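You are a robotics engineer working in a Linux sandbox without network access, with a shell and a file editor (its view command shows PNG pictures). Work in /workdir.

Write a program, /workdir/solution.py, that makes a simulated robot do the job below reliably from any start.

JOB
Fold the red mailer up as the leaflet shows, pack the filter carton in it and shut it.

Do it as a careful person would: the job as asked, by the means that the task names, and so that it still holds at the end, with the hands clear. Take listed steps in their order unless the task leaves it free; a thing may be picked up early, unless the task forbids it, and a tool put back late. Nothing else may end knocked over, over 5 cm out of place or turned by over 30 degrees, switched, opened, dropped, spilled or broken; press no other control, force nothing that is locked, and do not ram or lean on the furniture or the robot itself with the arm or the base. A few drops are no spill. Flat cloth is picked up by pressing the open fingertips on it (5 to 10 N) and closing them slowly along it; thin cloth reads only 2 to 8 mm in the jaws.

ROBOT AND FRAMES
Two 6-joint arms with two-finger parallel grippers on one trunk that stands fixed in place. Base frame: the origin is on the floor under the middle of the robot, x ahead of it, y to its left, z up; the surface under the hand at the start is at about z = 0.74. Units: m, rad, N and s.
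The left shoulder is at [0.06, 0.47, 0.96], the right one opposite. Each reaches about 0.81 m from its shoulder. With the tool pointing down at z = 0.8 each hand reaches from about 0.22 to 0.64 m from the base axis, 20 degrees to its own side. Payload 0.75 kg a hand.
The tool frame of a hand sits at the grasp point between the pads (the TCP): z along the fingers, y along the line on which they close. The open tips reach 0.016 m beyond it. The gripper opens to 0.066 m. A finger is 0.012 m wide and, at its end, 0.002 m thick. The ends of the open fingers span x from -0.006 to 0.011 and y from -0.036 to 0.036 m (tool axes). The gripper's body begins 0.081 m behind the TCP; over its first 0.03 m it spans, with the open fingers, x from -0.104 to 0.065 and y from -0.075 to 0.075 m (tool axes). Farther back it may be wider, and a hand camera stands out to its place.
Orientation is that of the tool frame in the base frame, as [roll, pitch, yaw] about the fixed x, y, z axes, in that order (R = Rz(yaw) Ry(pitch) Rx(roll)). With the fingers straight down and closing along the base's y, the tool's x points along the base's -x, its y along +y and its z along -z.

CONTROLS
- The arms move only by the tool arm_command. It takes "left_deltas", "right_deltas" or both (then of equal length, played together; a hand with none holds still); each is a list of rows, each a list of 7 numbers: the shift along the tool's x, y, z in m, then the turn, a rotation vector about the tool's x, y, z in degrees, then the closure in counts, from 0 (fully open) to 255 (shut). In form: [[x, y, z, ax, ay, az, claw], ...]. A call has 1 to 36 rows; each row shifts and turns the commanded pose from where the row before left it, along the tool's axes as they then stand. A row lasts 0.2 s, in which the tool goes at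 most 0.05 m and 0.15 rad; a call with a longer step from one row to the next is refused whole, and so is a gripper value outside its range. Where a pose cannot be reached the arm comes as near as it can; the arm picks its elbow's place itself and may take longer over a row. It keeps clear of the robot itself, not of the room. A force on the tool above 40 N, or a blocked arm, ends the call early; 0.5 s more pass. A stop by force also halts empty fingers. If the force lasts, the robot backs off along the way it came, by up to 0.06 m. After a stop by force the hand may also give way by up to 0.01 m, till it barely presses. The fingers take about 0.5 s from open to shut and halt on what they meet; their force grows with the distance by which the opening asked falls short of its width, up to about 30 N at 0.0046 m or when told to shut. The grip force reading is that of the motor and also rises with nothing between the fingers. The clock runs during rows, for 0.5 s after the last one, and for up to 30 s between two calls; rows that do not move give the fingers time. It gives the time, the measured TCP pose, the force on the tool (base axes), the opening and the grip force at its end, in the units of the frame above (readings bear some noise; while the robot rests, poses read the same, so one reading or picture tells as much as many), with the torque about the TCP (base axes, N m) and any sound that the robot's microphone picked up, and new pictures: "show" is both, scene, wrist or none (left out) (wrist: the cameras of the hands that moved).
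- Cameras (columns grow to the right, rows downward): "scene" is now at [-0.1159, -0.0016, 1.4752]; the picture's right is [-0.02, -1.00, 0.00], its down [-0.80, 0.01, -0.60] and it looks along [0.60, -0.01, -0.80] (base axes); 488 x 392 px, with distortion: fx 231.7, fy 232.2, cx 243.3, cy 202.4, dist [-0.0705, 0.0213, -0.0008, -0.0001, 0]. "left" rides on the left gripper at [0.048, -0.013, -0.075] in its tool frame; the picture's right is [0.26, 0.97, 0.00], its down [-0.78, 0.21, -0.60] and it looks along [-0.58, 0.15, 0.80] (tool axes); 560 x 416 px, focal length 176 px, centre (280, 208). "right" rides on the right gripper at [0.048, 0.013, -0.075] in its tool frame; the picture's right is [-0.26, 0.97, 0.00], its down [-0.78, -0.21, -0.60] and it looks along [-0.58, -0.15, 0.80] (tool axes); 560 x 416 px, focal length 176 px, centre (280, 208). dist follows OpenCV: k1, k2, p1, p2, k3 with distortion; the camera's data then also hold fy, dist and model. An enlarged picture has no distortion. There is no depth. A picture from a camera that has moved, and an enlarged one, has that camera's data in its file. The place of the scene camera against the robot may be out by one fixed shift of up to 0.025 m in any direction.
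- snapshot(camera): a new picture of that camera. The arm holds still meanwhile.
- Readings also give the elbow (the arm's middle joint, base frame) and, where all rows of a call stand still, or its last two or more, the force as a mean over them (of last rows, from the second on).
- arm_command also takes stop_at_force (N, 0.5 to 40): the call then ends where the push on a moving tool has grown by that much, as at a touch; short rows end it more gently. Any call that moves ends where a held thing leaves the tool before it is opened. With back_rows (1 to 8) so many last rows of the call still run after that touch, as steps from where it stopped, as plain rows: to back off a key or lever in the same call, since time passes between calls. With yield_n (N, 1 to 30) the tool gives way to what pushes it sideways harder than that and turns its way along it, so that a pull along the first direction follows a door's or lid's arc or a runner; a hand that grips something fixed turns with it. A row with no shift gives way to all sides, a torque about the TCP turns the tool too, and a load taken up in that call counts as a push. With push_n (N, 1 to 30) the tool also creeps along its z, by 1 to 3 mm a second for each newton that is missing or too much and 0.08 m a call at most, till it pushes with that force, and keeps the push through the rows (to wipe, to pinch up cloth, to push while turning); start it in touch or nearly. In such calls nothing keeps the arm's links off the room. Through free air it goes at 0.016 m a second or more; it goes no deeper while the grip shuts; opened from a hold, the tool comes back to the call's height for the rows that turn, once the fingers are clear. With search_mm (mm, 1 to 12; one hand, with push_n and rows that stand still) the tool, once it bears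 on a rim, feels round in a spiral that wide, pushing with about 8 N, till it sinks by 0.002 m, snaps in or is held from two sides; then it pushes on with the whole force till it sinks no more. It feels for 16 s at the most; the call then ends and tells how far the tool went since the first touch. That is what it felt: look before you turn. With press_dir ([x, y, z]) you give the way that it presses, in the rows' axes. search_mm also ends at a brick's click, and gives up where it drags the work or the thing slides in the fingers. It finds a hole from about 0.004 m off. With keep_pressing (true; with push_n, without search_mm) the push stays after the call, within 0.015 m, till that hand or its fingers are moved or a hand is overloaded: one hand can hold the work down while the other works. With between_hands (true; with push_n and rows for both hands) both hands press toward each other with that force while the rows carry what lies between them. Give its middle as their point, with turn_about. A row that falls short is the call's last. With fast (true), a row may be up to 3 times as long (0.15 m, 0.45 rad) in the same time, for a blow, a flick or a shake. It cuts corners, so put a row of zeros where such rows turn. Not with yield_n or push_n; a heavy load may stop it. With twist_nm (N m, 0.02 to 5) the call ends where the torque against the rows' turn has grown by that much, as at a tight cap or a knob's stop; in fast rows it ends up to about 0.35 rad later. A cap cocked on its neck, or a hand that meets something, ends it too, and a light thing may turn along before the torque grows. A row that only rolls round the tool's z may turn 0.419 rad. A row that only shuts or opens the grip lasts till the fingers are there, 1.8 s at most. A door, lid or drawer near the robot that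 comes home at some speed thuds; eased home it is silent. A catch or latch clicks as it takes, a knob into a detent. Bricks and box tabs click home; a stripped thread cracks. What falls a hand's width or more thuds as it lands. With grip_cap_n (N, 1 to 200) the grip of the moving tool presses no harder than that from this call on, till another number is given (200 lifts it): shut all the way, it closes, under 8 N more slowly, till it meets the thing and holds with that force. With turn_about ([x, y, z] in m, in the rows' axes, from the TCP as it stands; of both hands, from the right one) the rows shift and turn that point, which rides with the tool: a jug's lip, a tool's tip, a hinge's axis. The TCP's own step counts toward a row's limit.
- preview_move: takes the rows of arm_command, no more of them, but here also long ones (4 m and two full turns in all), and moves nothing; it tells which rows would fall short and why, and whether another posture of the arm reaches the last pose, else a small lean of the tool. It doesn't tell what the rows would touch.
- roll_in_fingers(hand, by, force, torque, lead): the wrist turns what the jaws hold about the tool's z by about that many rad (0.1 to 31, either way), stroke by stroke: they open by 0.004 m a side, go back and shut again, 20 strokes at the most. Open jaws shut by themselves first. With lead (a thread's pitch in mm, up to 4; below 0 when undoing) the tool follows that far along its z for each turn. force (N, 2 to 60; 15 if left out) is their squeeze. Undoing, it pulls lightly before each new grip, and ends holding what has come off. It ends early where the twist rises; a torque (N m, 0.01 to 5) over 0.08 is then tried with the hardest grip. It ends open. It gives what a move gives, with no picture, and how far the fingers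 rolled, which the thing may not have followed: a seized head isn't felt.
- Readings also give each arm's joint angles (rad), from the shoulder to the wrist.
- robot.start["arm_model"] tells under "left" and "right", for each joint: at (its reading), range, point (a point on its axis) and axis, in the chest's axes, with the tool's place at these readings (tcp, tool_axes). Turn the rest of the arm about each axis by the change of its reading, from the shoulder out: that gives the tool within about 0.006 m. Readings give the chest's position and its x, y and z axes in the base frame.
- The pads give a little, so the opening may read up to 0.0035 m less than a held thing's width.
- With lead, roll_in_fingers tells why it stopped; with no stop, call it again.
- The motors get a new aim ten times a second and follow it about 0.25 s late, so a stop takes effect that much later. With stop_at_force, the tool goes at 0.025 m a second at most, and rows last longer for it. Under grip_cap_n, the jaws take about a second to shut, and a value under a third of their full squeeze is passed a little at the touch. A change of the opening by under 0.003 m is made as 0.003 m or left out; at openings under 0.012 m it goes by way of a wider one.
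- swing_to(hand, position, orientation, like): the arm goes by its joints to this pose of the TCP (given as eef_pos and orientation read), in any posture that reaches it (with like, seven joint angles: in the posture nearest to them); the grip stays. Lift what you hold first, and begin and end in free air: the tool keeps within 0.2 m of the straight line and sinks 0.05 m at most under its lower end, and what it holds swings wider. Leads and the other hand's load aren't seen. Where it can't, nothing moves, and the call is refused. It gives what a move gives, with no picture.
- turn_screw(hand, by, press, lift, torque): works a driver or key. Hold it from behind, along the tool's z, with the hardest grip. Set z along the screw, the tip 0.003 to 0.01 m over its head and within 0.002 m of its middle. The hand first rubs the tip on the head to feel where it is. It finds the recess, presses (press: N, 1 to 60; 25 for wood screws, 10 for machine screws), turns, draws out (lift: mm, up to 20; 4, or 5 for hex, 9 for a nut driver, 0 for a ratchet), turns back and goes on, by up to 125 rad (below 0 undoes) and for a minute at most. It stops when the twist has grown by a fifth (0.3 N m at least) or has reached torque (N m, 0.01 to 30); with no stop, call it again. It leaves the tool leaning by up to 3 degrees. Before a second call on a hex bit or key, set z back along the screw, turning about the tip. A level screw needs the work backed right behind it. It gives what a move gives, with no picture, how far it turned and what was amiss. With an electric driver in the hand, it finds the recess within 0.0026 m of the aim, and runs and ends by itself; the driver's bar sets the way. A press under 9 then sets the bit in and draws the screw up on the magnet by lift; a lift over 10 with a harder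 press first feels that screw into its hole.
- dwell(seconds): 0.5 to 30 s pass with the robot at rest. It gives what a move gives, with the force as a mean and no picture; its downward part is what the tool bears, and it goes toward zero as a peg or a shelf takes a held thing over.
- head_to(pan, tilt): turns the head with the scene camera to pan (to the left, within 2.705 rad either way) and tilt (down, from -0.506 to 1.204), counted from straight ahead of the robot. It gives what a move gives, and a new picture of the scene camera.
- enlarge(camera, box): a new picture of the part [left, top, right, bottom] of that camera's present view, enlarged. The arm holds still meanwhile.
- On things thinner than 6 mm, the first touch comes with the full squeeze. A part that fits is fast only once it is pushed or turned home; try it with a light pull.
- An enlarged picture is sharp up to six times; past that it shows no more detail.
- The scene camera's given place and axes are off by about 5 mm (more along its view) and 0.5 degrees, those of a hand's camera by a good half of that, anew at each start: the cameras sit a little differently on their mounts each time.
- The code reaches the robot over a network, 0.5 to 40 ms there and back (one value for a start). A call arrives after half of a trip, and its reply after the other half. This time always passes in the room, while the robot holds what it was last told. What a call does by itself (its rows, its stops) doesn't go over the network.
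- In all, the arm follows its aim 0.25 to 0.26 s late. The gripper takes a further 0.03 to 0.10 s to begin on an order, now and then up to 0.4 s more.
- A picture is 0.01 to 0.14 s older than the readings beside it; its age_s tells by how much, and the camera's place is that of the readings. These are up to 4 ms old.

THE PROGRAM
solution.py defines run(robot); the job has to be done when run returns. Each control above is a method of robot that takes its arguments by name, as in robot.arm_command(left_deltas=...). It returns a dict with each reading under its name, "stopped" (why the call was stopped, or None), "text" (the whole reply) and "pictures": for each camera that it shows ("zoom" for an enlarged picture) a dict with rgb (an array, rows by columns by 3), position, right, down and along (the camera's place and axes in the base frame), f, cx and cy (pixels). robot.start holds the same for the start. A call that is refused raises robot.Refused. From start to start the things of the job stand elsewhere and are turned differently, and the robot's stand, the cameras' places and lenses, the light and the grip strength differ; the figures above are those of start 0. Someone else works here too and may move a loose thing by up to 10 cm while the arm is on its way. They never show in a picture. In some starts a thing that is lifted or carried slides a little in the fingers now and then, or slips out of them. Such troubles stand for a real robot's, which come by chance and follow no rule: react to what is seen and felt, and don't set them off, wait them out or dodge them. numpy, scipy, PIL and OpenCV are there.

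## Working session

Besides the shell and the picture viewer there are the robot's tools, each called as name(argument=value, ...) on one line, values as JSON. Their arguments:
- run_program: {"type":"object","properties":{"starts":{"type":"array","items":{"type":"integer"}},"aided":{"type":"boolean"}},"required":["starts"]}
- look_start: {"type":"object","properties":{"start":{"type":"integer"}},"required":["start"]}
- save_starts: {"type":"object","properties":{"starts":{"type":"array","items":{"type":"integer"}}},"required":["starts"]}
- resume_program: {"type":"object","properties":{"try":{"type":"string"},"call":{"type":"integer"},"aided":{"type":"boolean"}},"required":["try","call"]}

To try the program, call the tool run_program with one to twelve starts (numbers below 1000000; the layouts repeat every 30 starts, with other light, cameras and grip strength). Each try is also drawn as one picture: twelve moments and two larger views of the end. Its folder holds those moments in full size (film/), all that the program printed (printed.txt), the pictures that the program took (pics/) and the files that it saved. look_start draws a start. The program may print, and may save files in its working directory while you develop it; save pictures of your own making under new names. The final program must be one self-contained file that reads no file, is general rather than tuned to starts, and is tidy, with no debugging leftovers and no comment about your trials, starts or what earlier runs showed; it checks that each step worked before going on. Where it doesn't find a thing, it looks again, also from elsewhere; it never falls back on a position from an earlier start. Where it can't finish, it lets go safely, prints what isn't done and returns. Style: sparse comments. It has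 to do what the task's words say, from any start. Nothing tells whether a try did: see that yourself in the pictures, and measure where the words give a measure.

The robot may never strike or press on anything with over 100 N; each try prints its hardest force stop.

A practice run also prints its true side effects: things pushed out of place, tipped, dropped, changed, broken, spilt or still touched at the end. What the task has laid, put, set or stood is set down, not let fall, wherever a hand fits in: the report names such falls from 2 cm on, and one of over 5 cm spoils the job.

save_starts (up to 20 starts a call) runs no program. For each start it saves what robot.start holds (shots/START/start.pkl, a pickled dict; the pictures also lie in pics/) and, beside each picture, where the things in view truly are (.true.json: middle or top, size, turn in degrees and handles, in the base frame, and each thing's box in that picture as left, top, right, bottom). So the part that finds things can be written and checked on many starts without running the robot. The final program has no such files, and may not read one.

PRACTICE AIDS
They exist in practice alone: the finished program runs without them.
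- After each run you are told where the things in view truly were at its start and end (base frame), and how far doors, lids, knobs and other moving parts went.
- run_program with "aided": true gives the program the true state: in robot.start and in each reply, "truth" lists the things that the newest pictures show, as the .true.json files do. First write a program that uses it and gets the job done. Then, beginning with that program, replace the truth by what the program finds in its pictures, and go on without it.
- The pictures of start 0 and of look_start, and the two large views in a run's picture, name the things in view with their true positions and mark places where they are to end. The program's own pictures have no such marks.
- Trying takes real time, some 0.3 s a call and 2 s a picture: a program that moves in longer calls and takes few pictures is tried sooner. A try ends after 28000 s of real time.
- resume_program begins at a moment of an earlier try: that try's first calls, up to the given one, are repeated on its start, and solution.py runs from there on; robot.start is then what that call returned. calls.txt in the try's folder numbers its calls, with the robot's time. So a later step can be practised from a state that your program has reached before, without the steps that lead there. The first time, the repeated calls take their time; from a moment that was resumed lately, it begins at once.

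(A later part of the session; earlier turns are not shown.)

run_program(starts=[120,117,134,131,111,123,132,122,125,128], aided=true)

```text
start 120: the program ran to its end; ended at 131 s after 64 calls; force stops 0; side effects: none; picture: runs/083_start120/film.png
truly, at the start (base frame, m): red mailer middle [0.32, -0.027, 0.741], turned -107.0 degrees; filter carton middle [0.502, -0.26, 0.754], turned -161.0 degrees; red mailer inside top [0.323, -0.028, 0.743], turned -107.0 degrees; red mailer front wall middle [0.245, -0.004, 0.741], turned to 0.0 degrees (shut 90.0, open 0.0); red mailer left front ear middle [0.278, 0.098, 0.741], turned to -0.0 degrees (shut 90.0, open 0.0); red mailer left outer wall middle [0.353, 0.083, 0.741], turned to -0.0 degrees (shut 90.0, open 0.0); red mailer left wall top middle [0.362, 0.112, 0.741], turned to -0.0 degrees (shut 90.0, open 0.0); red mailer left inner wall middle [0.37, 0.139, 0.741], turned to -0.0 degrees (shut 90.0, open 0.0); red mailer left back ear middle [0.424, 0.053, 0.741], turned to 0.0 degrees (shut 90.0, open 0.0); red mailer back wall middle [0.394, -0.05, 0.741], turned to -0.0 degrees (shut 90.0, open 0.0); red mailer right front ear middle [0.215, -0.107, 0.741], turned to -0.0 degrees (shut 90.0, open 0.0); red mailer right outer wall middle [0.286, -0.137, 0.741], turned to -0.0 degrees (shut 90.0, open 0.0); red mailer right inner wall middle [0.269, -0.193, 0.741], turned to -0.0 degrees (shut 90.0, open 0.0); red mailer right back ear middle [0.361, -0.152, 0.741], turned to 0.0 degrees (shut 90.0, open 0.0); red mailer right wall top middle [0.277, -0.165, 0.741], turned to -0.0 degrees (shut 90.0, open 0.0); red mailer right lid wing middle [0.44, -0.164, 0.741], turned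 to 0.0 degrees (shut 90.0, open 0.0)
truly, at the end (base frame, m): red mailer middle [0.32, -0.027, 0.741], turned -107.0 degrees; filter carton middle [0.526, -0.282, 0.754], turned -91.0 degrees; red mailer inside top [0.323, -0.028, 0.743], turned -107.0 degrees; red mailer right inner wall middle [0.269, -0.193, 0.741], turned to -0.0 degrees (shut 90.0, open 0.0); red mailer right wall top middle [0.277, -0.165, 0.741], turned to -0.0 degrees (shut 90.0, open 0.0); red mailer right back ear middle [0.361, -0.152, 0.741], turned to 0.0 degrees (shut 90.0, open 0.0); red mailer left inner wall middle [0.37, 0.139, 0.741], turned to -0.0 degrees (shut 90.0, open 0.0); hair towel middle [0.376, 0.476, 0.763], its own corners [[0.356, 0.467, 0.745], [0.482, 0.379, 0.748], [0.467, 0.56, 0.745], [0.265, 0.612, 0.745]], 33% lying open; red mailer right outer wall middle [0.286, -0.137, 0.741], turned to -0.0 degrees (shut 90.0, open 0.0); red mailer left wall top middle [0.362, 0.112, 0.741], turned to -0.0 degrees (shut 90.0, open 0.0); red mailer right lid wing middle [0.44, -0.164, 0.741], turned to 0.0 degrees (shut 90.0, open 0.0); red mailer left front ear middle [0.278, 0.098, 0.741], turned to -0.0 degrees (shut 90.0, open 0.0); red mailer right front ear middle [0.215, -0.107, 0.741], turned to -0.0 degrees (shut 90.0, open 0.0); red mailer left outer wall middle [0.353, 0.083, 0.741], turned to -0.0 degrees (shut 90.0, open 0.0); red mailer left back ear middle [0.424, 0.053, 0.741], turned to 0.0 degrees (shut 90.0, open 0.0); red mailer back wall middle [0.394, -0.05, 0.741], turned to -0.0 degrees (shut 90.0, open 0.0)
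truly, parts that move: red mailer front wall turns from 90 (shut) to 0 (open) degrees: 0 at the start, 0 to 0 on the way, 0 at the end; red mailer left front ear turns from 90 (shut) to 0 (open) degrees: -0 at the start, -0 to -0 on the way, -0 at the end; red mailer left outer wall turns from 90 (shut) to 0 (open) degrees: -0 at the start, -0 to -0 on the way, -0 at the end; red mailer left wall top turns from 90 (shut) to 0 (open) degrees: -0 at the start, -0 to -0 on the way, -0 at the end; red mailer left inner wall turns from 90 (shut) to 0 (open) degrees: -0 at the start, -0 to -0 on the way, -0 at the end; red mailer left back ear turns from 90 (shut) to 0 (open) degrees: 0 at the start, 0 to 0 on the way, 0 at the end; red mailer back wall turns from 90 (shut) to 0 (open) degrees: -0 at the start, -0 to -0 on the way, -0 at the end; red mailer right front ear turns from 90 (shut) to 0 (open) degrees: -0 at the start, -0 to -0 on the way, -0 at the end
stages done; robot s 74.5
OK

start 117: the program ran to its end; ended at 133 s after 64 calls; force stops 0; side effects: none; picture: runs/083_start117/film.png
truly, at the start (base frame, m): red mailer middle [0.283, -0.037, 0.741], turned -95.0 degrees; filter carton middle [0.522, -0.243, 0.754], turned 6.0 degrees; red mailer inside top [0.287, -0.037, 0.743], turned -95.0 degrees; red mailer left back ear middle [0.369, 0.063, 0.741], turned to 0.0 degrees (shut 90.0, open 0.0); red mailer left outer wall middle [0.294, 0.078, 0.741], turned to -0.0 degrees (shut 90.0, open 0.0); red mailer back wall middle [0.361, -0.044, 0.741], turned to -0.0 degrees (shut 90.0, open 0.0); red mailer left wall top middle [0.297, 0.107, 0.741], turned to -0.0 degrees (shut 90.0, open 0.0); red mailer left lid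 wing middle [0.447, 0.045, 0.741], turned to 0.0 degrees (shut 90.0, open 0.0); red mailer left inner wall middle [0.299, 0.136, 0.741], turned to -0.0 degrees (shut 90.0, open 0.0); red mailer lid middle [0.437, -0.051, 0.741], turned to -0.0 degrees (shut 90.0, open 0.0); red mailer left front ear middle [0.217, 0.077, 0.741], turned to -0.0 degrees (shut 90.0, open 0.0); red mailer front wall middle [0.206, -0.03, 0.741], turned to 0.0 degrees (shut 90.0, open 0.0); red mailer tuck flap middle [0.51, -0.057, 0.741], turned to -0.0 degrees (shut 90.0, open 0.0); red mailer right back ear middle [0.35, -0.151, 0.741], turned to 0.0 degrees (shut 90.0, open 0.0); red mailer right lid wing middle [0.429, -0.147, 0.741], turned to 0.0 degrees (shut 90.0, open 0.0); red mailer right outer wall middle [0.273, -0.151, 0.741], turned to -0.0 degrees (shut 90.0, open 0.0)
truly, at the end (base frame, m): red mailer middle [0.283, -0.037, 0.741], turned -95.0 degrees; filter carton middle [0.508, -0.28, 0.754], turned 89.0 degrees; red mailer inside top [0.287, -0.037, 0.743], turned -95.0 degrees; red mailer right inner wall middle [0.268, -0.21, 0.741], turned to 0.0 degrees (shut 90.0, open 0.0); red mailer right wall top middle [0.27, -0.181, 0.741], turned to -0.0 degrees (shut 90.0, open 0.0); red mailer right outer wall middle [0.273, -0.151, 0.741], turned to -0.0 degrees (shut 90.0, open 0.0); red mailer right back ear middle [0.35, -0.151, 0.741], turned to 0.0 degrees (shut 90.0, open 0.0); red mailer left inner wall middle [0.299, 0.136, 0.741], turned to -0.0 degrees (shut 90.0, open 0.0); hair towel middle [0.376, 0.476, 0.763], its own corners [[0.356, 0.467, 0.745], [0.482, 0.379, 0.748], [0.467, 0.56, 0.745], [0.265, 0.612, 0.745]], 33% lying open; red mailer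 right front ear middle [0.197, -0.137, 0.741], turned to -0.0 degrees (shut 90.0, open 0.0); red mailer left wall top middle [0.297, 0.107, 0.741], turned to -0.0 degrees (shut 90.0, open 0.0); red mailer right lid wing middle [0.429, -0.147, 0.741], turned to 0.0 degrees (shut 90.0, open 0.0); red mailer left outer wall middle [0.294, 0.078, 0.741], turned to -0.0 degrees (shut 90.0, open 0.0); red mailer left front ear middle [0.217, 0.077, 0.741], turned to -0.0 degrees (shut 90.0, open 0.0); red mailer left back ear middle [0.369, 0.063, 0.741], turned to 0.0 degrees (shut 90.0, open 0.0); red mailer back wall middle [0.361, -0.044, 0.741], turned to -0.0 degrees (shut 90.0, open 0.0)
truly, parts that move: red mailer left back ear turns from 90 (shut) to 0 (open) degrees: 0 at the start, 0 to 0 on the way, 0 at the end; red mailer left outer wall turns from 90 (shut) to 0 (open) degrees: -0 at the start, -0 to -0 on the way, -0 at the end; red mailer back wall turns from 90 (shut) to 0 (open) degrees: -0 at the start, -0 to -0 on the way, -0 at the end; red mailer left wall top turns from 90 (shut) to 0 (open) degrees: -0 at the start, -0 to -0 on the way, -0 at the end; red mailer left lid wing turns from 90 (shut) to 0 (open) degrees: 0 at the start, 0 to 0 on the way, 0 at the end; red mailer left inner wall turns from 90 (shut) to 0 (open) degrees: -0 at the start, -0 to -0 on the way, -0 at the end; red mailer lid turns from 90 (shut) to 0 (open) degrees: -0 at the start, -0 to -0 on the way, -0 at the end; red mailer left front ear turns from 90 (shut) to 0 (open) degrees: -0 at the start, -0 to -0 on the way, -0 at the end
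stages done; robot s 73.8
OK

start 134: the program ran to its end; ended at 130 s after 64 calls; force stops 0; side effects: none; picture: runs/083_start134/film.png
truly, at the start (base frame, m): red mailer middle [0.335, -0.039, 0.741], turned -98.0 degrees; filter carton middle [0.474, -0.262, 0.754], turned 90.0 degrees; red mailer inside top [0.339, -0.04, 0.743], turned -98.0 degrees; red mailer left outer wall middle [0.352, 0.075, 0.741], turned to -0.0 degrees (shut 90.0, open 0.0); red mailer left wall top middle [0.356, 0.104, 0.741], turned to -0.0 degrees (shut 90.0, open 0.0); red mailer left back ear middle [0.426, 0.056, 0.741], turned to 0.0 degrees (shut 90.0, open 0.0); red mailer left front ear middle [0.275, 0.078, 0.741], turned to -0.0 degrees (shut 90.0, open 0.0); red mailer left inner wall middle [0.36, 0.133, 0.741], turned to -0.0 degrees (shut 90.0, open 0.0); red mailer back wall middle [0.413, -0.05, 0.741], turned to -0.0 degrees (shut 90.0, open 0.0); red mailer front wall middle [0.258, -0.028, 0.741], turned to 0.0 degrees (shut 90.0, open 0.0); red mailer left lid wing middle [0.503, 0.034, 0.741], turned to 0.0 degrees (shut 90.0, open 0.0); red mailer lid middle [0.488, -0.061, 0.741], turned to -0.0 degrees (shut 90.0, open 0.0); red mailer right outer wall middle [0.319, -0.153, 0.741], turned to -0.0 degrees (shut 90.0, open 0.0); red mailer right back ear middle [0.396, -0.156, 0.741], turned to 0.0 degrees (shut 90.0, open 0.0); red mailer right front ear middle [0.244, -0.134, 0.741], turned to -0.0 degrees (shut 90.0, open 0.0); red mailer right inner wall middle [0.311, -0.211, 0.741], turned to -0.0 degrees (shut 90.0, open 0.0)
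truly, at the end (base frame, m): red mailer middle [0.335, -0.039, 0.741], turned -98.0 degrees; filter carton middle [0.527, -0.281, 0.754], turned 90.0 degrees; red mailer inside top [0.339, -0.04, 0.743], turned -98.0 degrees; red mailer right inner wall middle [0.311, -0.211, 0.741], turned to -0.0 degrees (shut 90.0, open 0.0); red mailer right wall top middle [0.315, -0.182, 0.741], turned to -0.0 degrees (shut 90.0, open 0.0); red mailer right outer wall middle [0.319, -0.153, 0.741], turned to -0.0 degrees (shut 90.0, open 0.0); red mailer left inner wall middle [0.36, 0.133, 0.741], turned to -0.0 degrees (shut 90.0, open 0.0); hair towel middle [0.376, 0.476, 0.763], its own corners [[0.356, 0.467, 0.745], [0.482, 0.379, 0.748], [0.467, 0.56, 0.745], [0.265, 0.612, 0.745]], 33% lying open; red mailer right back ear middle [0.396, -0.156, 0.741], turned to 0.0 degrees (shut 90.0, open 0.0); red mailer right front ear middle [0.244, -0.134, 0.741], turned to -0.0 degrees (shut 90.0, open 0.0); red mailer left wall top middle [0.356, 0.104, 0.741], turned to -0.0 degrees (shut 90.0, open 0.0); red mailer left front ear middle [0.275, 0.078, 0.741], turned to -0.0 degrees (shut 90.0, open 0.0); red mailer left outer wall middle [0.352, 0.075, 0.741], turned to -0.0 degrees (shut 90.0, open 0.0); red mailer right lid wing middle [0.475, -0.156, 0.741], turned to 0.0 degrees (shut 90.0, open 0.0); red mailer left back ear middle [0.426, 0.056, 0.741], turned to 0.0 degrees (shut 90.0, open 0.0); red mailer back wall middle [0.413, -0.05, 0.741], turned to -0.0 degrees (shut 90.0, open 0.0)
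truly, parts that move: red mailer left outer wall turns from 90 (shut) to 0 (open) degrees: -0 at the start, -0 to -0 on the way, -0 at the end; red mailer left wall top turns from 90 (shut) to 0 (open) degrees: -0 at the start, -0 to -0 on the way, -0 at the end; red mailer left back ear turns from 90 (shut) to 0 (open) degrees: 0 at the start, 0 to 0 on the way, 0 at the end; red mailer left front ear turns from 90 (shut) to 0 (open) degrees: -0 at the start, -0 to -0 on the way, -0 at the end; red mailer left inner wall turns from 90 (shut) to 0 (open) degrees: -0 at the start, -0 to -0 on the way, -0 at the end; red mailer back wall turns from 90 (shut) to 0 (open) degrees: -0 at the start, -0 to -0 on the way, -0 at the end; red mailer front wall turns from 90 (shut) to 0 (open) degrees: 0 at the start, 0 to 0 on the way, 0 at the end; red mailer left lid wing turns from 90 (shut) to 0 (open) degrees: 0 at the start, 0 to 0 on the way, 0 at the end
stages done; robot s 74.4
OK

start 131: the program ran to its end; ended at 130 s after 64 calls; force stops 0; side effects: none; picture: runs/083_start131/film.png
truly, at the start (base frame, m): red mailer middle [0.344, -0.007, 0.741], turned -95.0 degrees; filter carton middle [0.462, -0.27, 0.754], turned 82.0 degrees; red mailer inside top [0.348, -0.007, 0.743], turned -95.0 degrees; red mailer left outer wall middle [0.354, 0.108, 0.741], turned to -0.0 degrees (shut 90.0, open 0.0); red mailer left wall top middle [0.356, 0.138, 0.741], turned to -0.0 degrees (shut 90.0, open 0.0); red mailer left front ear middle [0.277, 0.107, 0.741], turned to -0.0 degrees (shut 90.0, open 0.0); red mailer left inner wall middle [0.359, 0.167, 0.741], turned to -0.0 degrees (shut 90.0, open 0.0); red mailer left back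 ear middle [0.429, 0.094, 0.741], turned to 0.0 degrees (shut 90.0, open 0.0); red mailer front wall middle [0.266, 0.0, 0.741], turned to 0.0 degrees (shut 90.0, open 0.0); red mailer back wall middle [0.422, -0.013, 0.741], turned to -0.0 degrees (shut 90.0, open 0.0); red mailer right inner wall middle [0.329, -0.18, 0.741], turned to -0.0 degrees (shut 90.0, open 0.0); red mailer left lid wing middle [0.507, 0.076, 0.741], turned to 0.0 degrees (shut 90.0, open 0.0); red mailer right wall top middle [0.331, -0.151, 0.741], turned to -0.0 degrees (shut 90.0, open 0.0); red mailer right outer wall middle [0.334, -0.121, 0.741], turned to -0.0 degrees (shut 90.0, open 0.0); red mailer lid middle [0.498, -0.02, 0.741], turned to -0.0 degrees (shut 90.0, open 0.0); red mailer right back ear middle [0.411, -0.12, 0.741], turned to 0.0 degrees (shut 90.0, open 0.0)
truly, at the end (base frame, m): red mailer middle [0.344, -0.007, 0.741], turned -95.0 degrees; filter carton middle [0.511, -0.271, 0.754], turned 91.0 degrees; red mailer inside top [0.348, -0.007, 0.743], turned -95.0 degrees; red mailer right inner wall middle [0.329, -0.18, 0.741], turned to -0.0 degrees (shut 90.0, open 0.0); hair towel middle [0.326, 0.476, 0.763], its own corners [[0.306, 0.467, 0.745], [0.432, 0.379, 0.748], [0.417, 0.56, 0.745], [0.215, 0.612, 0.745]], 33% lying open; red mailer right wall top middle [0.331, -0.151, 0.741], turned to -0.0 degrees (shut 90.0, open 0.0); red mailer left inner wall middle [0.359, 0.167, 0.741], turned to -0.0 degrees (shut 90.0, open 0.0); red mailer right outer wall middle [0.334, -0.121, 0.741], turned to -0.0 degrees (shut 90.0, open 0.0); red mailer left wall top middle [0.356, 0.138, 0.741], turned to -0.0 degrees (shut 90.0, open 0.0); red mailer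 right front ear middle [0.258, -0.107, 0.741], turned to -0.0 degrees (shut 90.0, open 0.0); red mailer left front ear middle [0.277, 0.107, 0.741], turned to -0.0 degrees (shut 90.0, open 0.0); red mailer left outer wall middle [0.354, 0.108, 0.741], turned to -0.0 degrees (shut 90.0, open 0.0); red mailer right back ear middle [0.411, -0.12, 0.741], turned to 0.0 degrees (shut 90.0, open 0.0); red mailer left back ear middle [0.429, 0.094, 0.741], turned to 0.0 degrees (shut 90.0, open 0.0); red mailer right lid wing middle [0.49, -0.116, 0.741], turned to 0.0 degrees (shut 90.0, open 0.0); red mailer front wall middle [0.266, 0.0, 0.741], turned to 0.0 degrees (shut 90.0, open 0.0)
truly, parts that move: red mailer left outer wall turns from 90 (shut) to 0 (open) degrees: -0 at the start, -0 to -0 on the way, -0 at the end; red mailer left wall top turns from 90 (shut) to 0 (open) degrees: -0 at the start, -0 to -0 on the way, -0 at the end; red mailer left front ear turns from 90 (shut) to 0 (open) degrees: -0 at the start, -0 to -0 on the way, -0 at the end; red mailer left inner wall turns from 90 (shut) to 0 (open) degrees: -0 at the start, -0 to -0 on the way, -0 at the end; red mailer left back ear turns from 90 (shut) to 0 (open) degrees: 0 at the start, 0 to 0 on the way, 0 at the end; red mailer front wall turns from 90 (shut) to 0 (open) degrees: 0 at the start, 0 to 0 on the way, 0 at the end; red mailer back wall turns from 90 (shut) to 0 (open) degrees: -0 at the start, -0 to -0 on the way, -0 at the end; red mailer right inner wall turns from 90 (shut) to 0 (open) degrees: -0 at the start, -0 to -0 on the way, -0 at the end
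stages done; robot s 72.3
OK

start 111: the program ran to its end; ended at 135 s after 64 calls; force stops 0; side effects: none; picture: runs/083_start111/film.png
truly, at the start (base frame, m): red mailer middle [0.325, -0.069, 0.741], turned -21.0 degrees; filter carton middle [0.437, -0.262, 0.754], turned 25.0 degrees; red mailer inside top [0.326, -0.065, 0.743], turned -21.0 degrees; red mailer left back ear middle [0.252, 0.041, 0.741], turned to 0.0 degrees (shut 90.0, open 0.0); red mailer back wall middle [0.352, 0.004, 0.741], turned to -0.0 degrees (shut 90.0, open 0.0); red mailer left outer wall middle [0.217, -0.028, 0.741], turned to -0.0 degrees (shut 90.0, open 0.0); red mailer left wall top middle [0.189, -0.017, 0.741], turned to -0.0 degrees (shut 90.0, open 0.0); red mailer left lid wing middle [0.29, 0.11, 0.741], turned to 0.0 degrees (shut 90.0, open 0.0); red mailer lid middle [0.38, 0.076, 0.741], turned to -0.0 degrees (shut 90.0, open 0.0); red mailer left inner wall middle [0.162, -0.007, 0.741], turned to -0.0 degrees (shut 90.0, open 0.0); red mailer left front ear middle [0.197, -0.102, 0.741], turned to -0.0 degrees (shut 90.0, open 0.0); red mailer front wall middle [0.297, -0.142, 0.741], turned to 0.0 degrees (shut 90.0, open 0.0); red mailer right back ear middle [0.452, -0.035, 0.741], turned to 0.0 degrees (shut 90.0, open 0.0); red mailer right outer wall middle [0.432, -0.11, 0.741], turned to -0.0 degrees (shut 90.0, open 0.0); red mailer right lid wing middle [0.47, 0.042, 0.741], turned to 0.0 degrees (shut 90.0, open 0.0); red mailer tuck flap middle [0.405, 0.143, 0.741], turned to -0.0 degrees (shut 90.0, open 0.0)
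truly, at the end (base frame, m): red mailer middle [0.325, -0.069, 0.741], turned -21.0 degrees; filter carton middle [0.515, -0.265, 0.754], turned 90.0 degrees; red mailer inside top [0.326, -0.065, 0.743], turned -21.0 degrees; red mailer front wall middle [0.297, -0.142, 0.741], turned to 0.0 degrees (shut 90.0, open 0.0); red mailer right front ear middle [0.398, -0.179, 0.741], turned to -0.0 degrees (shut 90.0, open 0.0); red mailer left lid wing middle [0.29, 0.11, 0.741], turned to 0.0 degrees (shut 90.0, open 0.0); red mailer tuck flap middle [0.405, 0.143, 0.741], turned to -0.0 degrees (shut 90.0, open 0.0); hair towel middle [0.376, 0.526, 0.763], its own corners [[0.356, 0.517, 0.745], [0.482, 0.429, 0.748], [0.467, 0.61, 0.745], [0.265, 0.662, 0.745]], 33% lying open; red mailer left front ear middle [0.197, -0.102, 0.741], turned to -0.0 degrees (shut 90.0, open 0.0); red mailer right outer wall middle [0.432, -0.11, 0.741], turned to -0.0 degrees (shut 90.0, open 0.0); red mailer right wall top middle [0.46, -0.12, 0.741], turned to -0.0 degrees (shut 90.0, open 0.0); red mailer right inner wall middle [0.487, -0.131, 0.741], turned to -0.0 degrees (shut 90.0, open 0.0); red mailer lid middle [0.38, 0.076, 0.741], turned to -0.0 degrees (shut 90.0, open 0.0); red mailer left outer wall middle [0.217, -0.028, 0.741], turned to -0.0 degrees (shut 90.0, open 0.0); red mailer left back ear middle [0.252, 0.041, 0.741], turned to 0.0 degrees (shut 90.0, open 0.0); red mailer right back ear middle [0.452, -0.035, 0.741], turned to 0.0 degrees (shut 90.0, open 0.0)
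truly, parts that move: red mailer left back ear turns from 90 (shut) to 0 (open) degrees: 0 at the start, 0 to 0 on the way, 0 at the end; red mailer back wall turns from 90 (shut) to 0 (open) degrees: -0 at the start, -0 to -0 on the way, -0 at the end; red mailer left outer wall turns from 90 (shut) to 0 (open) degrees: -0 at the start, -0 to -0 on the way, -0 at the end; red mailer left wall top turns from 90 (shut) to 0 (open) degrees: -0 at the start, -0 to -0 on the way, -0 at the end; red mailer left lid wing turns from 90 (shut) to 0 (open) degrees: 0 at the start, 0 to 0 on the way, 0 at the end; red mailer lid turns from 90 (shut) to 0 (open) degrees: -0 at the start, -0 to -0 on the way, -0 at the end; red mailer left inner wall turns from 90 (shut) to 0 (open) degrees: -0 at the start, -0 to -0 on the way, -0 at the end; red mailer left front ear turns from 90 (shut) to 0 (open) degrees: -0 at the start, -0 to -0 on the way, -0 at the end
stages done; robot s 74.6
OK

start 123: the program ran to its end; ended at 135 s after 64 calls; force stops 0; side effects: none; picture: runs/083_start123/film.png
truly, at the start (base frame, m): red mailer middle [0.337, 0.02, 0.741], turned -112.0 degrees; filter carton middle [0.383, -0.232, 0.754], turned -70.0 degrees; red mailer inside top [0.341, 0.019, 0.743], turned -112.0 degrees; red mailer left outer wall middle [0.381, 0.127, 0.741], turned to -0.0 degrees (shut 90.0, open 0.0); red mailer front wall middle [0.265, 0.049, 0.741], turned to 0.0 degrees (shut 90.0, open 0.0); red mailer left front ear middle [0.307, 0.148, 0.741], turned to -0.0 degrees (shut 90.0, open 0.0); red mailer left wall top middle [0.392, 0.154, 0.741], turned to -0.0 degrees (shut 90.0, open 0.0); red mailer back wall middle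 [0.41, -0.009, 0.741], turned to -0.0 degrees (shut 90.0, open 0.0); red mailer left back ear middle [0.449, 0.091, 0.741], turned to 0.0 degrees (shut 90.0, open 0.0); red mailer left inner wall middle [0.403, 0.181, 0.741], turned to -0.0 degrees (shut 90.0, open 0.0); red mailer right outer wall middle [0.294, -0.086, 0.741], turned to -0.0 degrees (shut 90.0, open 0.0); red mailer right front ear middle [0.226, -0.051, 0.741], turned to -0.0 degrees (shut 90.0, open 0.0); red mailer left lid wing middle [0.517, 0.051, 0.741], turned to 0.0 degrees (shut 90.0, open 0.0); red mailer lid middle [0.481, -0.038, 0.741], turned to -0.0 degrees (shut 90.0, open 0.0); red mailer right back ear middle [0.368, -0.108, 0.741], turned to 0.0 degrees (shut 90.0, open 0.0); red mailer right wall top middle [0.283, -0.114, 0.741], turned to -0.0 degrees (shut 90.0, open 0.0)
truly, at the end (base frame, m): red mailer middle [0.337, 0.02, 0.741], turned -112.0 degrees; filter carton middle [0.51, -0.272, 0.754], turned 91.0 degrees; red mailer inside top [0.341, 0.019, 0.743], turned -112.0 degrees; red mailer right inner wall middle [0.272, -0.141, 0.741], turned to -0.0 degrees (shut 90.0, open 0.0); red mailer left front ear middle [0.307, 0.148, 0.741], turned to -0.0 degrees (shut 90.0, open 0.0); hair towel middle [0.376, 0.476, 0.763], its own corners [[0.356, 0.467, 0.745], [0.482, 0.379, 0.748], [0.467, 0.56, 0.745], [0.265, 0.612, 0.745]], 33% lying open; red mailer left inner wall middle [0.403, 0.181, 0.741], turned to -0.0 degrees (shut 90.0, open 0.0); red mailer right wall top middle [0.283, -0.114, 0.741], turned to -0.0 degrees (shut 90.0, open 0.0); red mailer left wall top middle [0.392, 0.154, 0.741], turned to -0.0 degrees (shut 90.0, open 0.0); red mailer right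 back ear middle [0.368, -0.108, 0.741], turned to 0.0 degrees (shut 90.0, open 0.0); red mailer left outer wall middle [0.381, 0.127, 0.741], turned to -0.0 degrees (shut 90.0, open 0.0); red mailer right outer wall middle [0.294, -0.086, 0.741], turned to -0.0 degrees (shut 90.0, open 0.0); red mailer right lid wing middle [0.445, -0.127, 0.741], turned to 0.0 degrees (shut 90.0, open 0.0); red mailer right front ear middle [0.226, -0.051, 0.741], turned to -0.0 degrees (shut 90.0, open 0.0); red mailer front wall middle [0.265, 0.049, 0.741], turned to 0.0 degrees (shut 90.0, open 0.0); red mailer left back ear middle [0.449, 0.091, 0.741], turned to 0.0 degrees (shut 90.0, open 0.0)
truly, parts that move: red mailer left outer wall turns from 90 (shut) to 0 (open) degrees: -0 at the start, -0 to -0 on the way, -0 at the end; red mailer front wall turns from 90 (shut) to 0 (open) degrees: 0 at the start, 0 to 0 on the way, 0 at the end; red mailer left front ear turns from 90 (shut) to 0 (open) degrees: -0 at the start, -0 to -0 on the way, -0 at the end; red mailer left wall top turns from 90 (shut) to 0 (open) degrees: -0 at the start, -0 to -0 on the way, -0 at the end; red mailer back wall turns from 90 (shut) to 0 (open) degrees: -0 at the start, -0 to -0 on the way, -0 at the end; red mailer left back ear turns from 90 (shut) to 0 (open) degrees: 0 at the start, 0 to 0 on the way, 0 at the end; red mailer left inner wall turns from 90 (shut) to 0 (open) degrees: -0 at the start, -0 to -0 on the way, -0 at the end; red mailer right outer wall turns from 90 (shut) to 0 (open) degrees: -0 at the start, -0 to -0 on the way, -0 at the end
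stages done; robot s 72.5
OK

start 132: the program ran to its end; ended at 128 s after 64 calls; force stops 0; side effects: none; picture: runs/083_start132/film.png
truly, at the start (base frame, m): red mailer middle [0.387, -0.052, 0.741], turned -101.0 degrees; filter carton middle [0.524, -0.291, 0.754], turned 148.0 degrees; red mailer inside top [0.391, -0.053, 0.743], turned -101.0 degrees; red mailer left front ear middle [0.334, 0.069, 0.741], turned to -0.0 degrees (shut 90.0, open 0.0); red mailer left outer wall middle [0.41, 0.061, 0.741], turned to -0.0 degrees (shut 90.0, open 0.0); red mailer left wall top middle [0.416, 0.09, 0.741], turned to -0.0 degrees (shut 90.0, open 0.0); red mailer front wall middle [0.311, -0.036, 0.741], turned to 0.0 degrees (shut 90.0, open 0.0); red mailer left inner wall middle [0.422, 0.119, 0.741], turned to -0.0 degrees (shut 90.0, open 0.0); red mailer left back ear middle [0.484, 0.038, 0.741], turned to 0.0 degrees (shut 90.0, open 0.0); red mailer back wall middle [0.464, -0.067, 0.741], turned to -0.0 degrees (shut 90.0, open 0.0); red mailer right front ear middle [0.291, -0.142, 0.741], turned to -0.0 degrees (shut 90.0, open 0.0); red mailer right lid wing middle [0.52, -0.177, 0.741], turned to 0.0 degrees (shut 90.0, open 0.0); red mailer right inner wall middle [0.353, -0.222, 0.741], turned to 0.0 degrees (shut 90.0, open 0.0); red mailer right back ear middle [0.441, -0.172, 0.741], turned to 0.0 degrees (shut 90.0, open 0.0); red mailer left lid wing middle [0.558, 0.011, 0.741], turned to 0.0 degrees (shut 90.0, open 0.0); red mailer right outer wall middle [0.364, -0.164, 0.741], turned to -0.0 degrees (shut 90.0, open 0.0)
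truly, at the end (base frame, m): red mailer middle [0.319, 0.047, 0.742], turned -101.0 degrees; filter carton middle [0.496, -0.259, 0.754], turned -90.0 degrees; red mailer inside top [0.323, 0.046, 0.743], turned -101.0 degrees; red mailer left inner wall middle [0.351, 0.217, 0.742], turned to 0.0 degrees (shut 90.0, open 0.0); red mailer left wall top middle [0.346, 0.189, 0.742], turned to 0.0 degrees (shut 90.0, open 0.0); red mailer left front ear middle [0.263, 0.166, 0.742], turned to 0.0 degrees (shut 90.0, open 0.0); red mailer right inner wall middle [0.286, -0.124, 0.742], turned to 0.0 degrees (shut 90.0, open 0.0); red mailer left outer wall middle [0.34, 0.16, 0.742], turned to 0.1 degrees (shut 90.0, open 0.0); red mailer right wall top middle [0.292, -0.096, 0.742], turned to 0.0 degrees (shut 90.0, open 0.0); red mailer right outer wall middle [0.297, -0.066, 0.742], turned to 0.0 degrees (shut 90.0, open 0.0); red mailer left back ear middle [0.414, 0.138, 0.742], turned to 0.0 degrees (shut 90.0, open 0.0); red mailer right back ear middle [0.374, -0.073, 0.742], turned to 0.0 degrees (shut 90.0, open 0.0); hair towel middle [0.476, 0.476, 0.763], its own corners [[0.456, 0.467, 0.745], [0.582, 0.379, 0.748], [0.567, 0.56, 0.745], [0.365, 0.612, 0.745]], 33% lying open; red mailer right front ear middle [0.224, -0.045, 0.742], turned to 0.0 degrees (shut 90.0, open 0.0); red mailer front wall middle [0.242, 0.061, 0.742], turned to 0.1 degrees (shut 90.0, open 0.0); red mailer right lid wing middle [0.453, -0.077, 0.742], turned to 0.1 degrees (shut 90.0, open 0.0)
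truly, parts that move: red mailer left front ear turns from 90 (shut) to 0 (open) degrees: -0 at the start, -0 to -0 on the way, 0 at the end; red mailer left outer wall turns from 90 (shut) to 0 (open) degrees: -0 at the start, -0 to 0.1 on the way, 0.1 at the end; red mailer left wall top turns from 90 (shut) to 0 (open) degrees: -0 at the start, -0 to -0 on the way, 0 at the end; red mailer front wall turns from 90 (shut) to 0 (open) degrees: 0 at the start, 0 to 0.1 on the way, 0.1 at the end; red mailer left inner wall turns from 90 (shut) to 0 (open) degrees: -0 at the start, -0 to -0 on the way, 0 at the end; red mailer left back ear turns from 90 (shut) to 0 (open) degrees: 0 at the start, 0 to 0 on the way, 0 at the end; red mailer back wall turns from 90 (shut) to 0 (open) degrees: -0 at the start, -0 to -0 on the way, 0 at the end; red mailer right front ear turns from 90 (shut) to 0 (open) degrees: -0 at the start, -0 to -0 on the way, 0 at the end
stages done; robot s 71.6
OK

start 122: the program ran to its end; ended at 129 s after 64 calls; force stops 0; side effects: none; picture: runs/083_start122/film.png
truly, at the start (base frame, m): red mailer middle [0.416, -0.071, 0.741], turned -38.0 degrees; filter carton middle [0.428, -0.268, 0.754], turned 60.0 degrees; red mailer inside top [0.419, -0.068, 0.743], turned -38.0 degrees; red mailer right front ear middle [0.454, -0.197, 0.741], turned to -0.0 degrees (shut 90.0, open 0.0); red mailer left wall top middle [0.302, 0.017, 0.741], turned to -0.0 degrees (shut 90.0, open 0.0); red mailer left inner wall middle [0.279, 0.035, 0.741], turned to -0.0 degrees (shut 90.0, open 0.0); red mailer left outer wall middle [0.325, -0.001, 0.741], turned to -0.0 degrees (shut 90.0, open 0.0); red mailer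 left front ear middle [0.285, -0.066, 0.741], turned to -0.0 degrees (shut 90.0, open 0.0); red mailer front wall middle [0.369, -0.133, 0.741], turned to 0.0 degrees (shut 90.0, open 0.0); red mailer left back ear middle [0.378, 0.055, 0.741], turned to 0.0 degrees (shut 90.0, open 0.0); red mailer right outer wall middle [0.507, -0.142, 0.741], turned to -0.0 degrees (shut 90.0, open 0.0); red mailer right wall top middle [0.531, -0.16, 0.741], turned to -0.0 degrees (shut 90.0, open 0.0); red mailer right inner wall middle [0.554, -0.178, 0.741], turned to -0.0 degrees (shut 90.0, open 0.0); red mailer back wall middle [0.464, -0.009, 0.741], turned to -0.0 degrees (shut 90.0, open 0.0); red mailer left lid wing middle [0.435, 0.11, 0.741], turned to 0.0 degrees (shut 90.0, open 0.0); red mailer lid middle [0.511, 0.051, 0.741], turned to -0.0 degrees (shut 90.0, open 0.0)
truly, at the end (base frame, m): red mailer middle [0.357, -0.023, 0.742], turned -39.0 degrees; filter carton middle [0.507, -0.278, 0.754], turned 91.0 degrees; red mailer inside top [0.36, -0.02, 0.743], turned -39.0 degrees; red mailer left lid wing middle [0.379, 0.159, 0.742], turned to 0.0 degrees (shut 90.0, open 0.0); red mailer right front ear middle [0.393, -0.149, 0.742], turned to 0.0 degrees (shut 90.0, open 0.0); red mailer left back ear middle [0.321, 0.104, 0.742], turned to 0.0 degrees (shut 90.0, open 0.0); hair towel middle [0.426, 0.476, 0.763], its own corners [[0.406, 0.467, 0.745], [0.532, 0.379, 0.748], [0.517, 0.56, 0.745], [0.315, 0.612, 0.745]], 33% lying open; red mailer front wall middle [0.309, -0.083, 0.742], turned to 0.0 degrees (shut 90.0, open 0.0); red mailer left inner wall middle [0.221, 0.086, 0.742], turned to -0.0 degrees (shut 90.0, open 0.0); red mailer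 left wall top middle [0.244, 0.068, 0.742], turned to -0.0 degrees (shut 90.0, open 0.0); red mailer left outer wall middle [0.267, 0.049, 0.742], turned to 0.0 degrees (shut 90.0, open 0.0); red mailer tuck flap middle [0.499, 0.155, 0.742], turned to -0.0 degrees (shut 90.0, open 0.0); red mailer right outer wall middle [0.447, -0.094, 0.742], turned to 0.0 degrees (shut 90.0, open 0.0); red mailer right wall top middle [0.471, -0.113, 0.742], turned to 0.0 degrees (shut 90.0, open 0.0); red mailer lid middle [0.454, 0.098, 0.742], turned to -0.0 degrees (shut 90.0, open 0.0); red mailer right inner wall middle [0.493, -0.131, 0.742], turned to 0.0 degrees (shut 90.0, open 0.0)
truly, parts that move: red mailer right front ear turns from 90 (shut) to 0 (open) degrees: -0 at the start, -0 to -0 on the way, 0 at the end; red mailer left wall top turns from 90 (shut) to 0 (open) degrees: -0 at the start, -0 to -0 on the way, -0 at the end; red mailer left inner wall turns from 90 (shut) to 0 (open) degrees: -0 at the start, -0 to -0 on the way, -0 at the end; red mailer left outer wall turns from 90 (shut) to 0 (open) degrees: -0 at the start, -0 to -0 on the way, 0 at the end; red mailer left front ear turns from 90 (shut) to 0 (open) degrees: -0 at the start, -0 to -0 on the way, 0 at the end; red mailer front wall turns from 90 (shut) to 0 (open) degrees: 0 at the start, 0 to 0 on the way, 0 at the end; red mailer left back ear turns from 90 (shut) to 0 (open) degrees: 0 at the start, 0 to 0 on the way, 0 at the end; red mailer right outer wall turns from 90 (shut) to 0 (open) degrees: -0 at the start, -0 to -0 on the way, 0 at the end
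stages done; robot s 73.1
OK

start 125: the program ran to its end; ended at 111 s after 54 calls; force stops 0; side effects: none; picture: runs/083_start125/film.png
truly, at the start (base frame, m): red mailer middle [0.376, -0.019, 0.741], turned -75.0 degrees; filter carton middle [0.416, -0.302, 0.754], turned -129.0 degrees; red mailer inside top [0.38, -0.018, 0.743], turned -75.0 degrees; red mailer left outer wall middle [0.346, 0.092, 0.741], turned to -0.0 degrees (shut 90.0, open 0.0); red mailer left wall top middle [0.338, 0.121, 0.741], turned to -0.0 degrees (shut 90.0, open 0.0); red mailer left front ear middle [0.274, 0.064, 0.741], turned to -0.0 degrees (shut 90.0, open 0.0); red mailer left back ear middle [0.422, 0.105, 0.741], turned to 0.0 degrees (shut 90.0, open 0.0); red mailer left inner wall middle [0.33, 0.149, 0.741], turned to -0.0 degrees (shut 90.0, open 0.0); red mailer right inner wall middle [0.422, -0.186, 0.741], turned to -0.0 degrees (shut 90.0, open 0.0); red mailer front wall middle [0.301, -0.039, 0.741], turned to 0.0 degrees (shut 90.0, open 0.0); red mailer back wall middle [0.452, 0.002, 0.741], turned to -0.0 degrees (shut 90.0, open 0.0); red mailer right wall top middle [0.415, -0.158, 0.741], turned to -0.0 degrees (shut 90.0, open 0.0); red mailer left lid wing middle [0.5, 0.115, 0.741], turned to 0.0 degrees (shut 90.0, open 0.0); red mailer right outer wall middle [0.407, -0.13, 0.741], turned to -0.0 degrees (shut 90.0, open 0.0); red mailer right front ear middle [0.331, -0.142, 0.741], turned to -0.0 degrees (shut 90.0, open 0.0); red mailer lid middle [0.525, 0.022, 0.741], turned to -0.0 degrees (shut 90.0, open 0.0)
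truly, at the end (base frame, m): red mailer middle [0.376, -0.019, 0.741], turned -75.0 degrees; filter carton middle [0.526, -0.28, 0.754], turned -91.0 degrees; red mailer inside top [0.38, -0.018, 0.743], turned -75.0 degrees; red mailer left inner wall middle [0.33, 0.149, 0.741], turned to -0.0 degrees (shut 90.0, open 0.0); red mailer right front ear middle [0.331, -0.142, 0.741], turned to -0.0 degrees (shut 90.0, open 0.0); red mailer right inner wall middle [0.422, -0.186, 0.741], turned to -0.0 degrees (shut 90.0, open 0.0); red mailer left wall top middle [0.338, 0.121, 0.741], turned to -0.0 degrees (shut 90.0, open 0.0); red mailer right wall top middle [0.415, -0.158, 0.741], turned to -0.0 degrees (shut 90.0, open 0.0); hair towel middle [0.426, 0.476, 0.763], its own corners [[0.406, 0.467, 0.745], [0.532, 0.379, 0.748], [0.517, 0.56, 0.745], [0.315, 0.612, 0.745]], 33% lying open; red mailer right outer wall middle [0.407, -0.13, 0.741], turned to -0.0 degrees (shut 90.0, open 0.0); red mailer left outer wall middle [0.346, 0.092, 0.741], turned to -0.0 degrees (shut 90.0, open 0.0); red mailer left back ear middle [0.422, 0.105, 0.741], turned to 0.0 degrees (shut 90.0, open 0.0); red mailer left front ear middle [0.274, 0.064, 0.741], turned to -0.0 degrees (shut 90.0, open 0.0); red mailer left lid wing middle [0.5, 0.115, 0.741], turned to 0.0 degrees (shut 90.0, open 0.0); red mailer front wall middle [0.301, -0.039, 0.741], turned to 0.0 degrees (shut 90.0, open 0.0); red mailer right back ear middle [0.479, -0.102, 0.741], turned to 0.0 degrees (shut 90.0, open 0.0)
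truly, parts that move: red mailer left outer wall turns from 90 (shut) to 0 (open) degrees: -0 at the start, -0 to -0 on the way, -0 at the end; red mailer left wall top turns from 90 (shut) to 0 (open) degrees: -0 at the start, -0 to -0 on the way, -0 at the end; red mailer left front ear turns from 90 (shut) to 0 (open) degrees: -0 at the start, -0 to -0 on the way, -0 at the end; red mailer left back ear turns from 90 (shut) to 0 (open) degrees: 0 at the start, 0 to 0 on the way, 0 at the end; red mailer left inner wall turns from 90 (shut) to 0 (open) degrees: -0 at the start, -0 to -0 on the way, -0 at the end; red mailer right inner wall turns from 90 (shut) to 0 (open) degrees: -0 at the start, -0 to -0 on the way, -0 at the end; red mailer front wall turns from 90 (shut) to 0 (open) degrees: 0 at the start, 0 to 0 on the way, 0 at the end; red mailer back wall turns from 90 (shut) to 0 (open) degrees: -0 at the start, -0 to -0 on the way, -0 at the end
stages done; robot s 72.3
OK

start 128: the program ran to its end; ended at 133 s after 64 calls; force stops 0; side effects: none; picture: runs/083_start128/film.png
truly, at the start (base frame, m): red mailer middle [0.337, 0.039, 0.741], turned -110.0 degrees; filter carton middle [0.409, -0.227, 0.754], turned 76.0 degrees; red mailer inside top [0.341, 0.038, 0.743], turned -110.0 degrees; red mailer left front ear middle [0.302, 0.166, 0.741], turned to -0.0 degrees (shut 90.0, open 0.0); red mailer left outer wall middle [0.376, 0.148, 0.741], turned to -0.0 degrees (shut 90.0, open 0.0); red mailer left wall top middle [0.387, 0.176, 0.741], turned to -0.0 degrees (shut 90.0, open 0.0); red mailer front wall middle [0.264, 0.066, 0.741], turned to 0.0 degrees (shut 90.0, open 0.0); red mailer left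 inner wall middle [0.396, 0.203, 0.741], turned to -0.0 degrees (shut 90.0, open 0.0); red mailer left back ear middle [0.446, 0.114, 0.741], turned to 0.0 degrees (shut 90.0, open 0.0); red mailer back wall middle [0.411, 0.013, 0.741], turned to -0.0 degrees (shut 90.0, open 0.0); red mailer left lid wing middle [0.516, 0.077, 0.741], turned to 0.0 degrees (shut 90.0, open 0.0); red mailer right front ear middle [0.229, -0.036, 0.741], turned to -0.0 degrees (shut 90.0, open 0.0); red mailer right outer wall middle [0.299, -0.069, 0.741], turned to -0.0 degrees (shut 90.0, open 0.0); red mailer lid middle [0.483, -0.013, 0.741], turned to -0.0 degrees (shut 90.0, open 0.0); red mailer right back ear middle [0.373, -0.088, 0.741], turned to 0.0 degrees (shut 90.0, open 0.0); red mailer right inner wall middle [0.279, -0.124, 0.741], turned to 0.0 degrees (shut 90.0, open 0.0)
truly, at the end (base frame, m): red mailer middle [0.337, 0.039, 0.741], turned -110.0 degrees; filter carton middle [0.52, -0.271, 0.754], turned 90.0 degrees; red mailer inside top [0.341, 0.038, 0.743], turned -110.0 degrees; red mailer left front ear middle [0.302, 0.166, 0.741], turned to -0.0 degrees (shut 90.0, open 0.0); red mailer left inner wall middle [0.396, 0.203, 0.741], turned to -0.0 degrees (shut 90.0, open 0.0); red mailer left wall top middle [0.387, 0.176, 0.741], turned to -0.0 degrees (shut 90.0, open 0.0); red mailer right inner wall middle [0.279, -0.124, 0.741], turned to 0.0 degrees (shut 90.0, open 0.0); red mailer left outer wall middle [0.376, 0.148, 0.741], turned to -0.0 degrees (shut 90.0, open 0.0); red mailer right wall top middle [0.288, -0.097, 0.741], turned to -0.0 degrees (shut 90.0, open 0.0); red mailer right back ear middle [0.373, -0.088, 0.741], turned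 to 0.0 degrees (shut 90.0, open 0.0); red mailer right outer wall middle [0.299, -0.069, 0.741], turned to -0.0 degrees (shut 90.0, open 0.0); red mailer front wall middle [0.264, 0.066, 0.741], turned to 0.0 degrees (shut 90.0, open 0.0); hair towel middle [0.426, 0.526, 0.763], its own corners [[0.406, 0.517, 0.745], [0.532, 0.429, 0.748], [0.517, 0.61, 0.745], [0.315, 0.662, 0.745]], 33% lying open; red mailer left back ear middle [0.446, 0.114, 0.741], turned to 0.0 degrees (shut 90.0, open 0.0); red mailer right lid wing middle [0.451, -0.104, 0.741], turned to 0.0 degrees (shut 90.0, open 0.0); red mailer right front ear middle [0.229, -0.036, 0.741], turned to -0.0 degrees (shut 90.0, open 0.0)
truly, parts that move: red mailer left front ear turns from 90 (shut) to 0 (open) degrees: -0 at the start, -0 to -0 on the way, -0 at the end; red mailer left outer wall turns from 90 (shut) to 0 (open) degrees: -0 at the start, -0 to -0 on the way, -0 at the end; red mailer left wall top turns from 90 (shut) to 0 (open) degrees: -0 at the start, -0 to -0 on the way, -0 at the end; red mailer front wall turns from 90 (shut) to 0 (open) degrees: 0 at the start, 0 to 0 on the way, 0 at the end; red mailer left inner wall turns from 90 (shut) to 0 (open) degrees: -0 at the start, -0 to -0 on the way, -0 at the end; red mailer left back ear turns from 90 (shut) to 0 (open) degrees: 0 at the start, 0 to 0 on the way, 0 at the end; red mailer back wall turns from 90 (shut) to 0 (open) degrees: -0 at the start, -0 to -0 on the way, -0 at the end; red mailer left lid wing turns from 90 (shut) to 0 (open) degrees: 0 at the start, 0 to 0 on the way, 0 at the end
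stages done; robot s 73.8
OK
```

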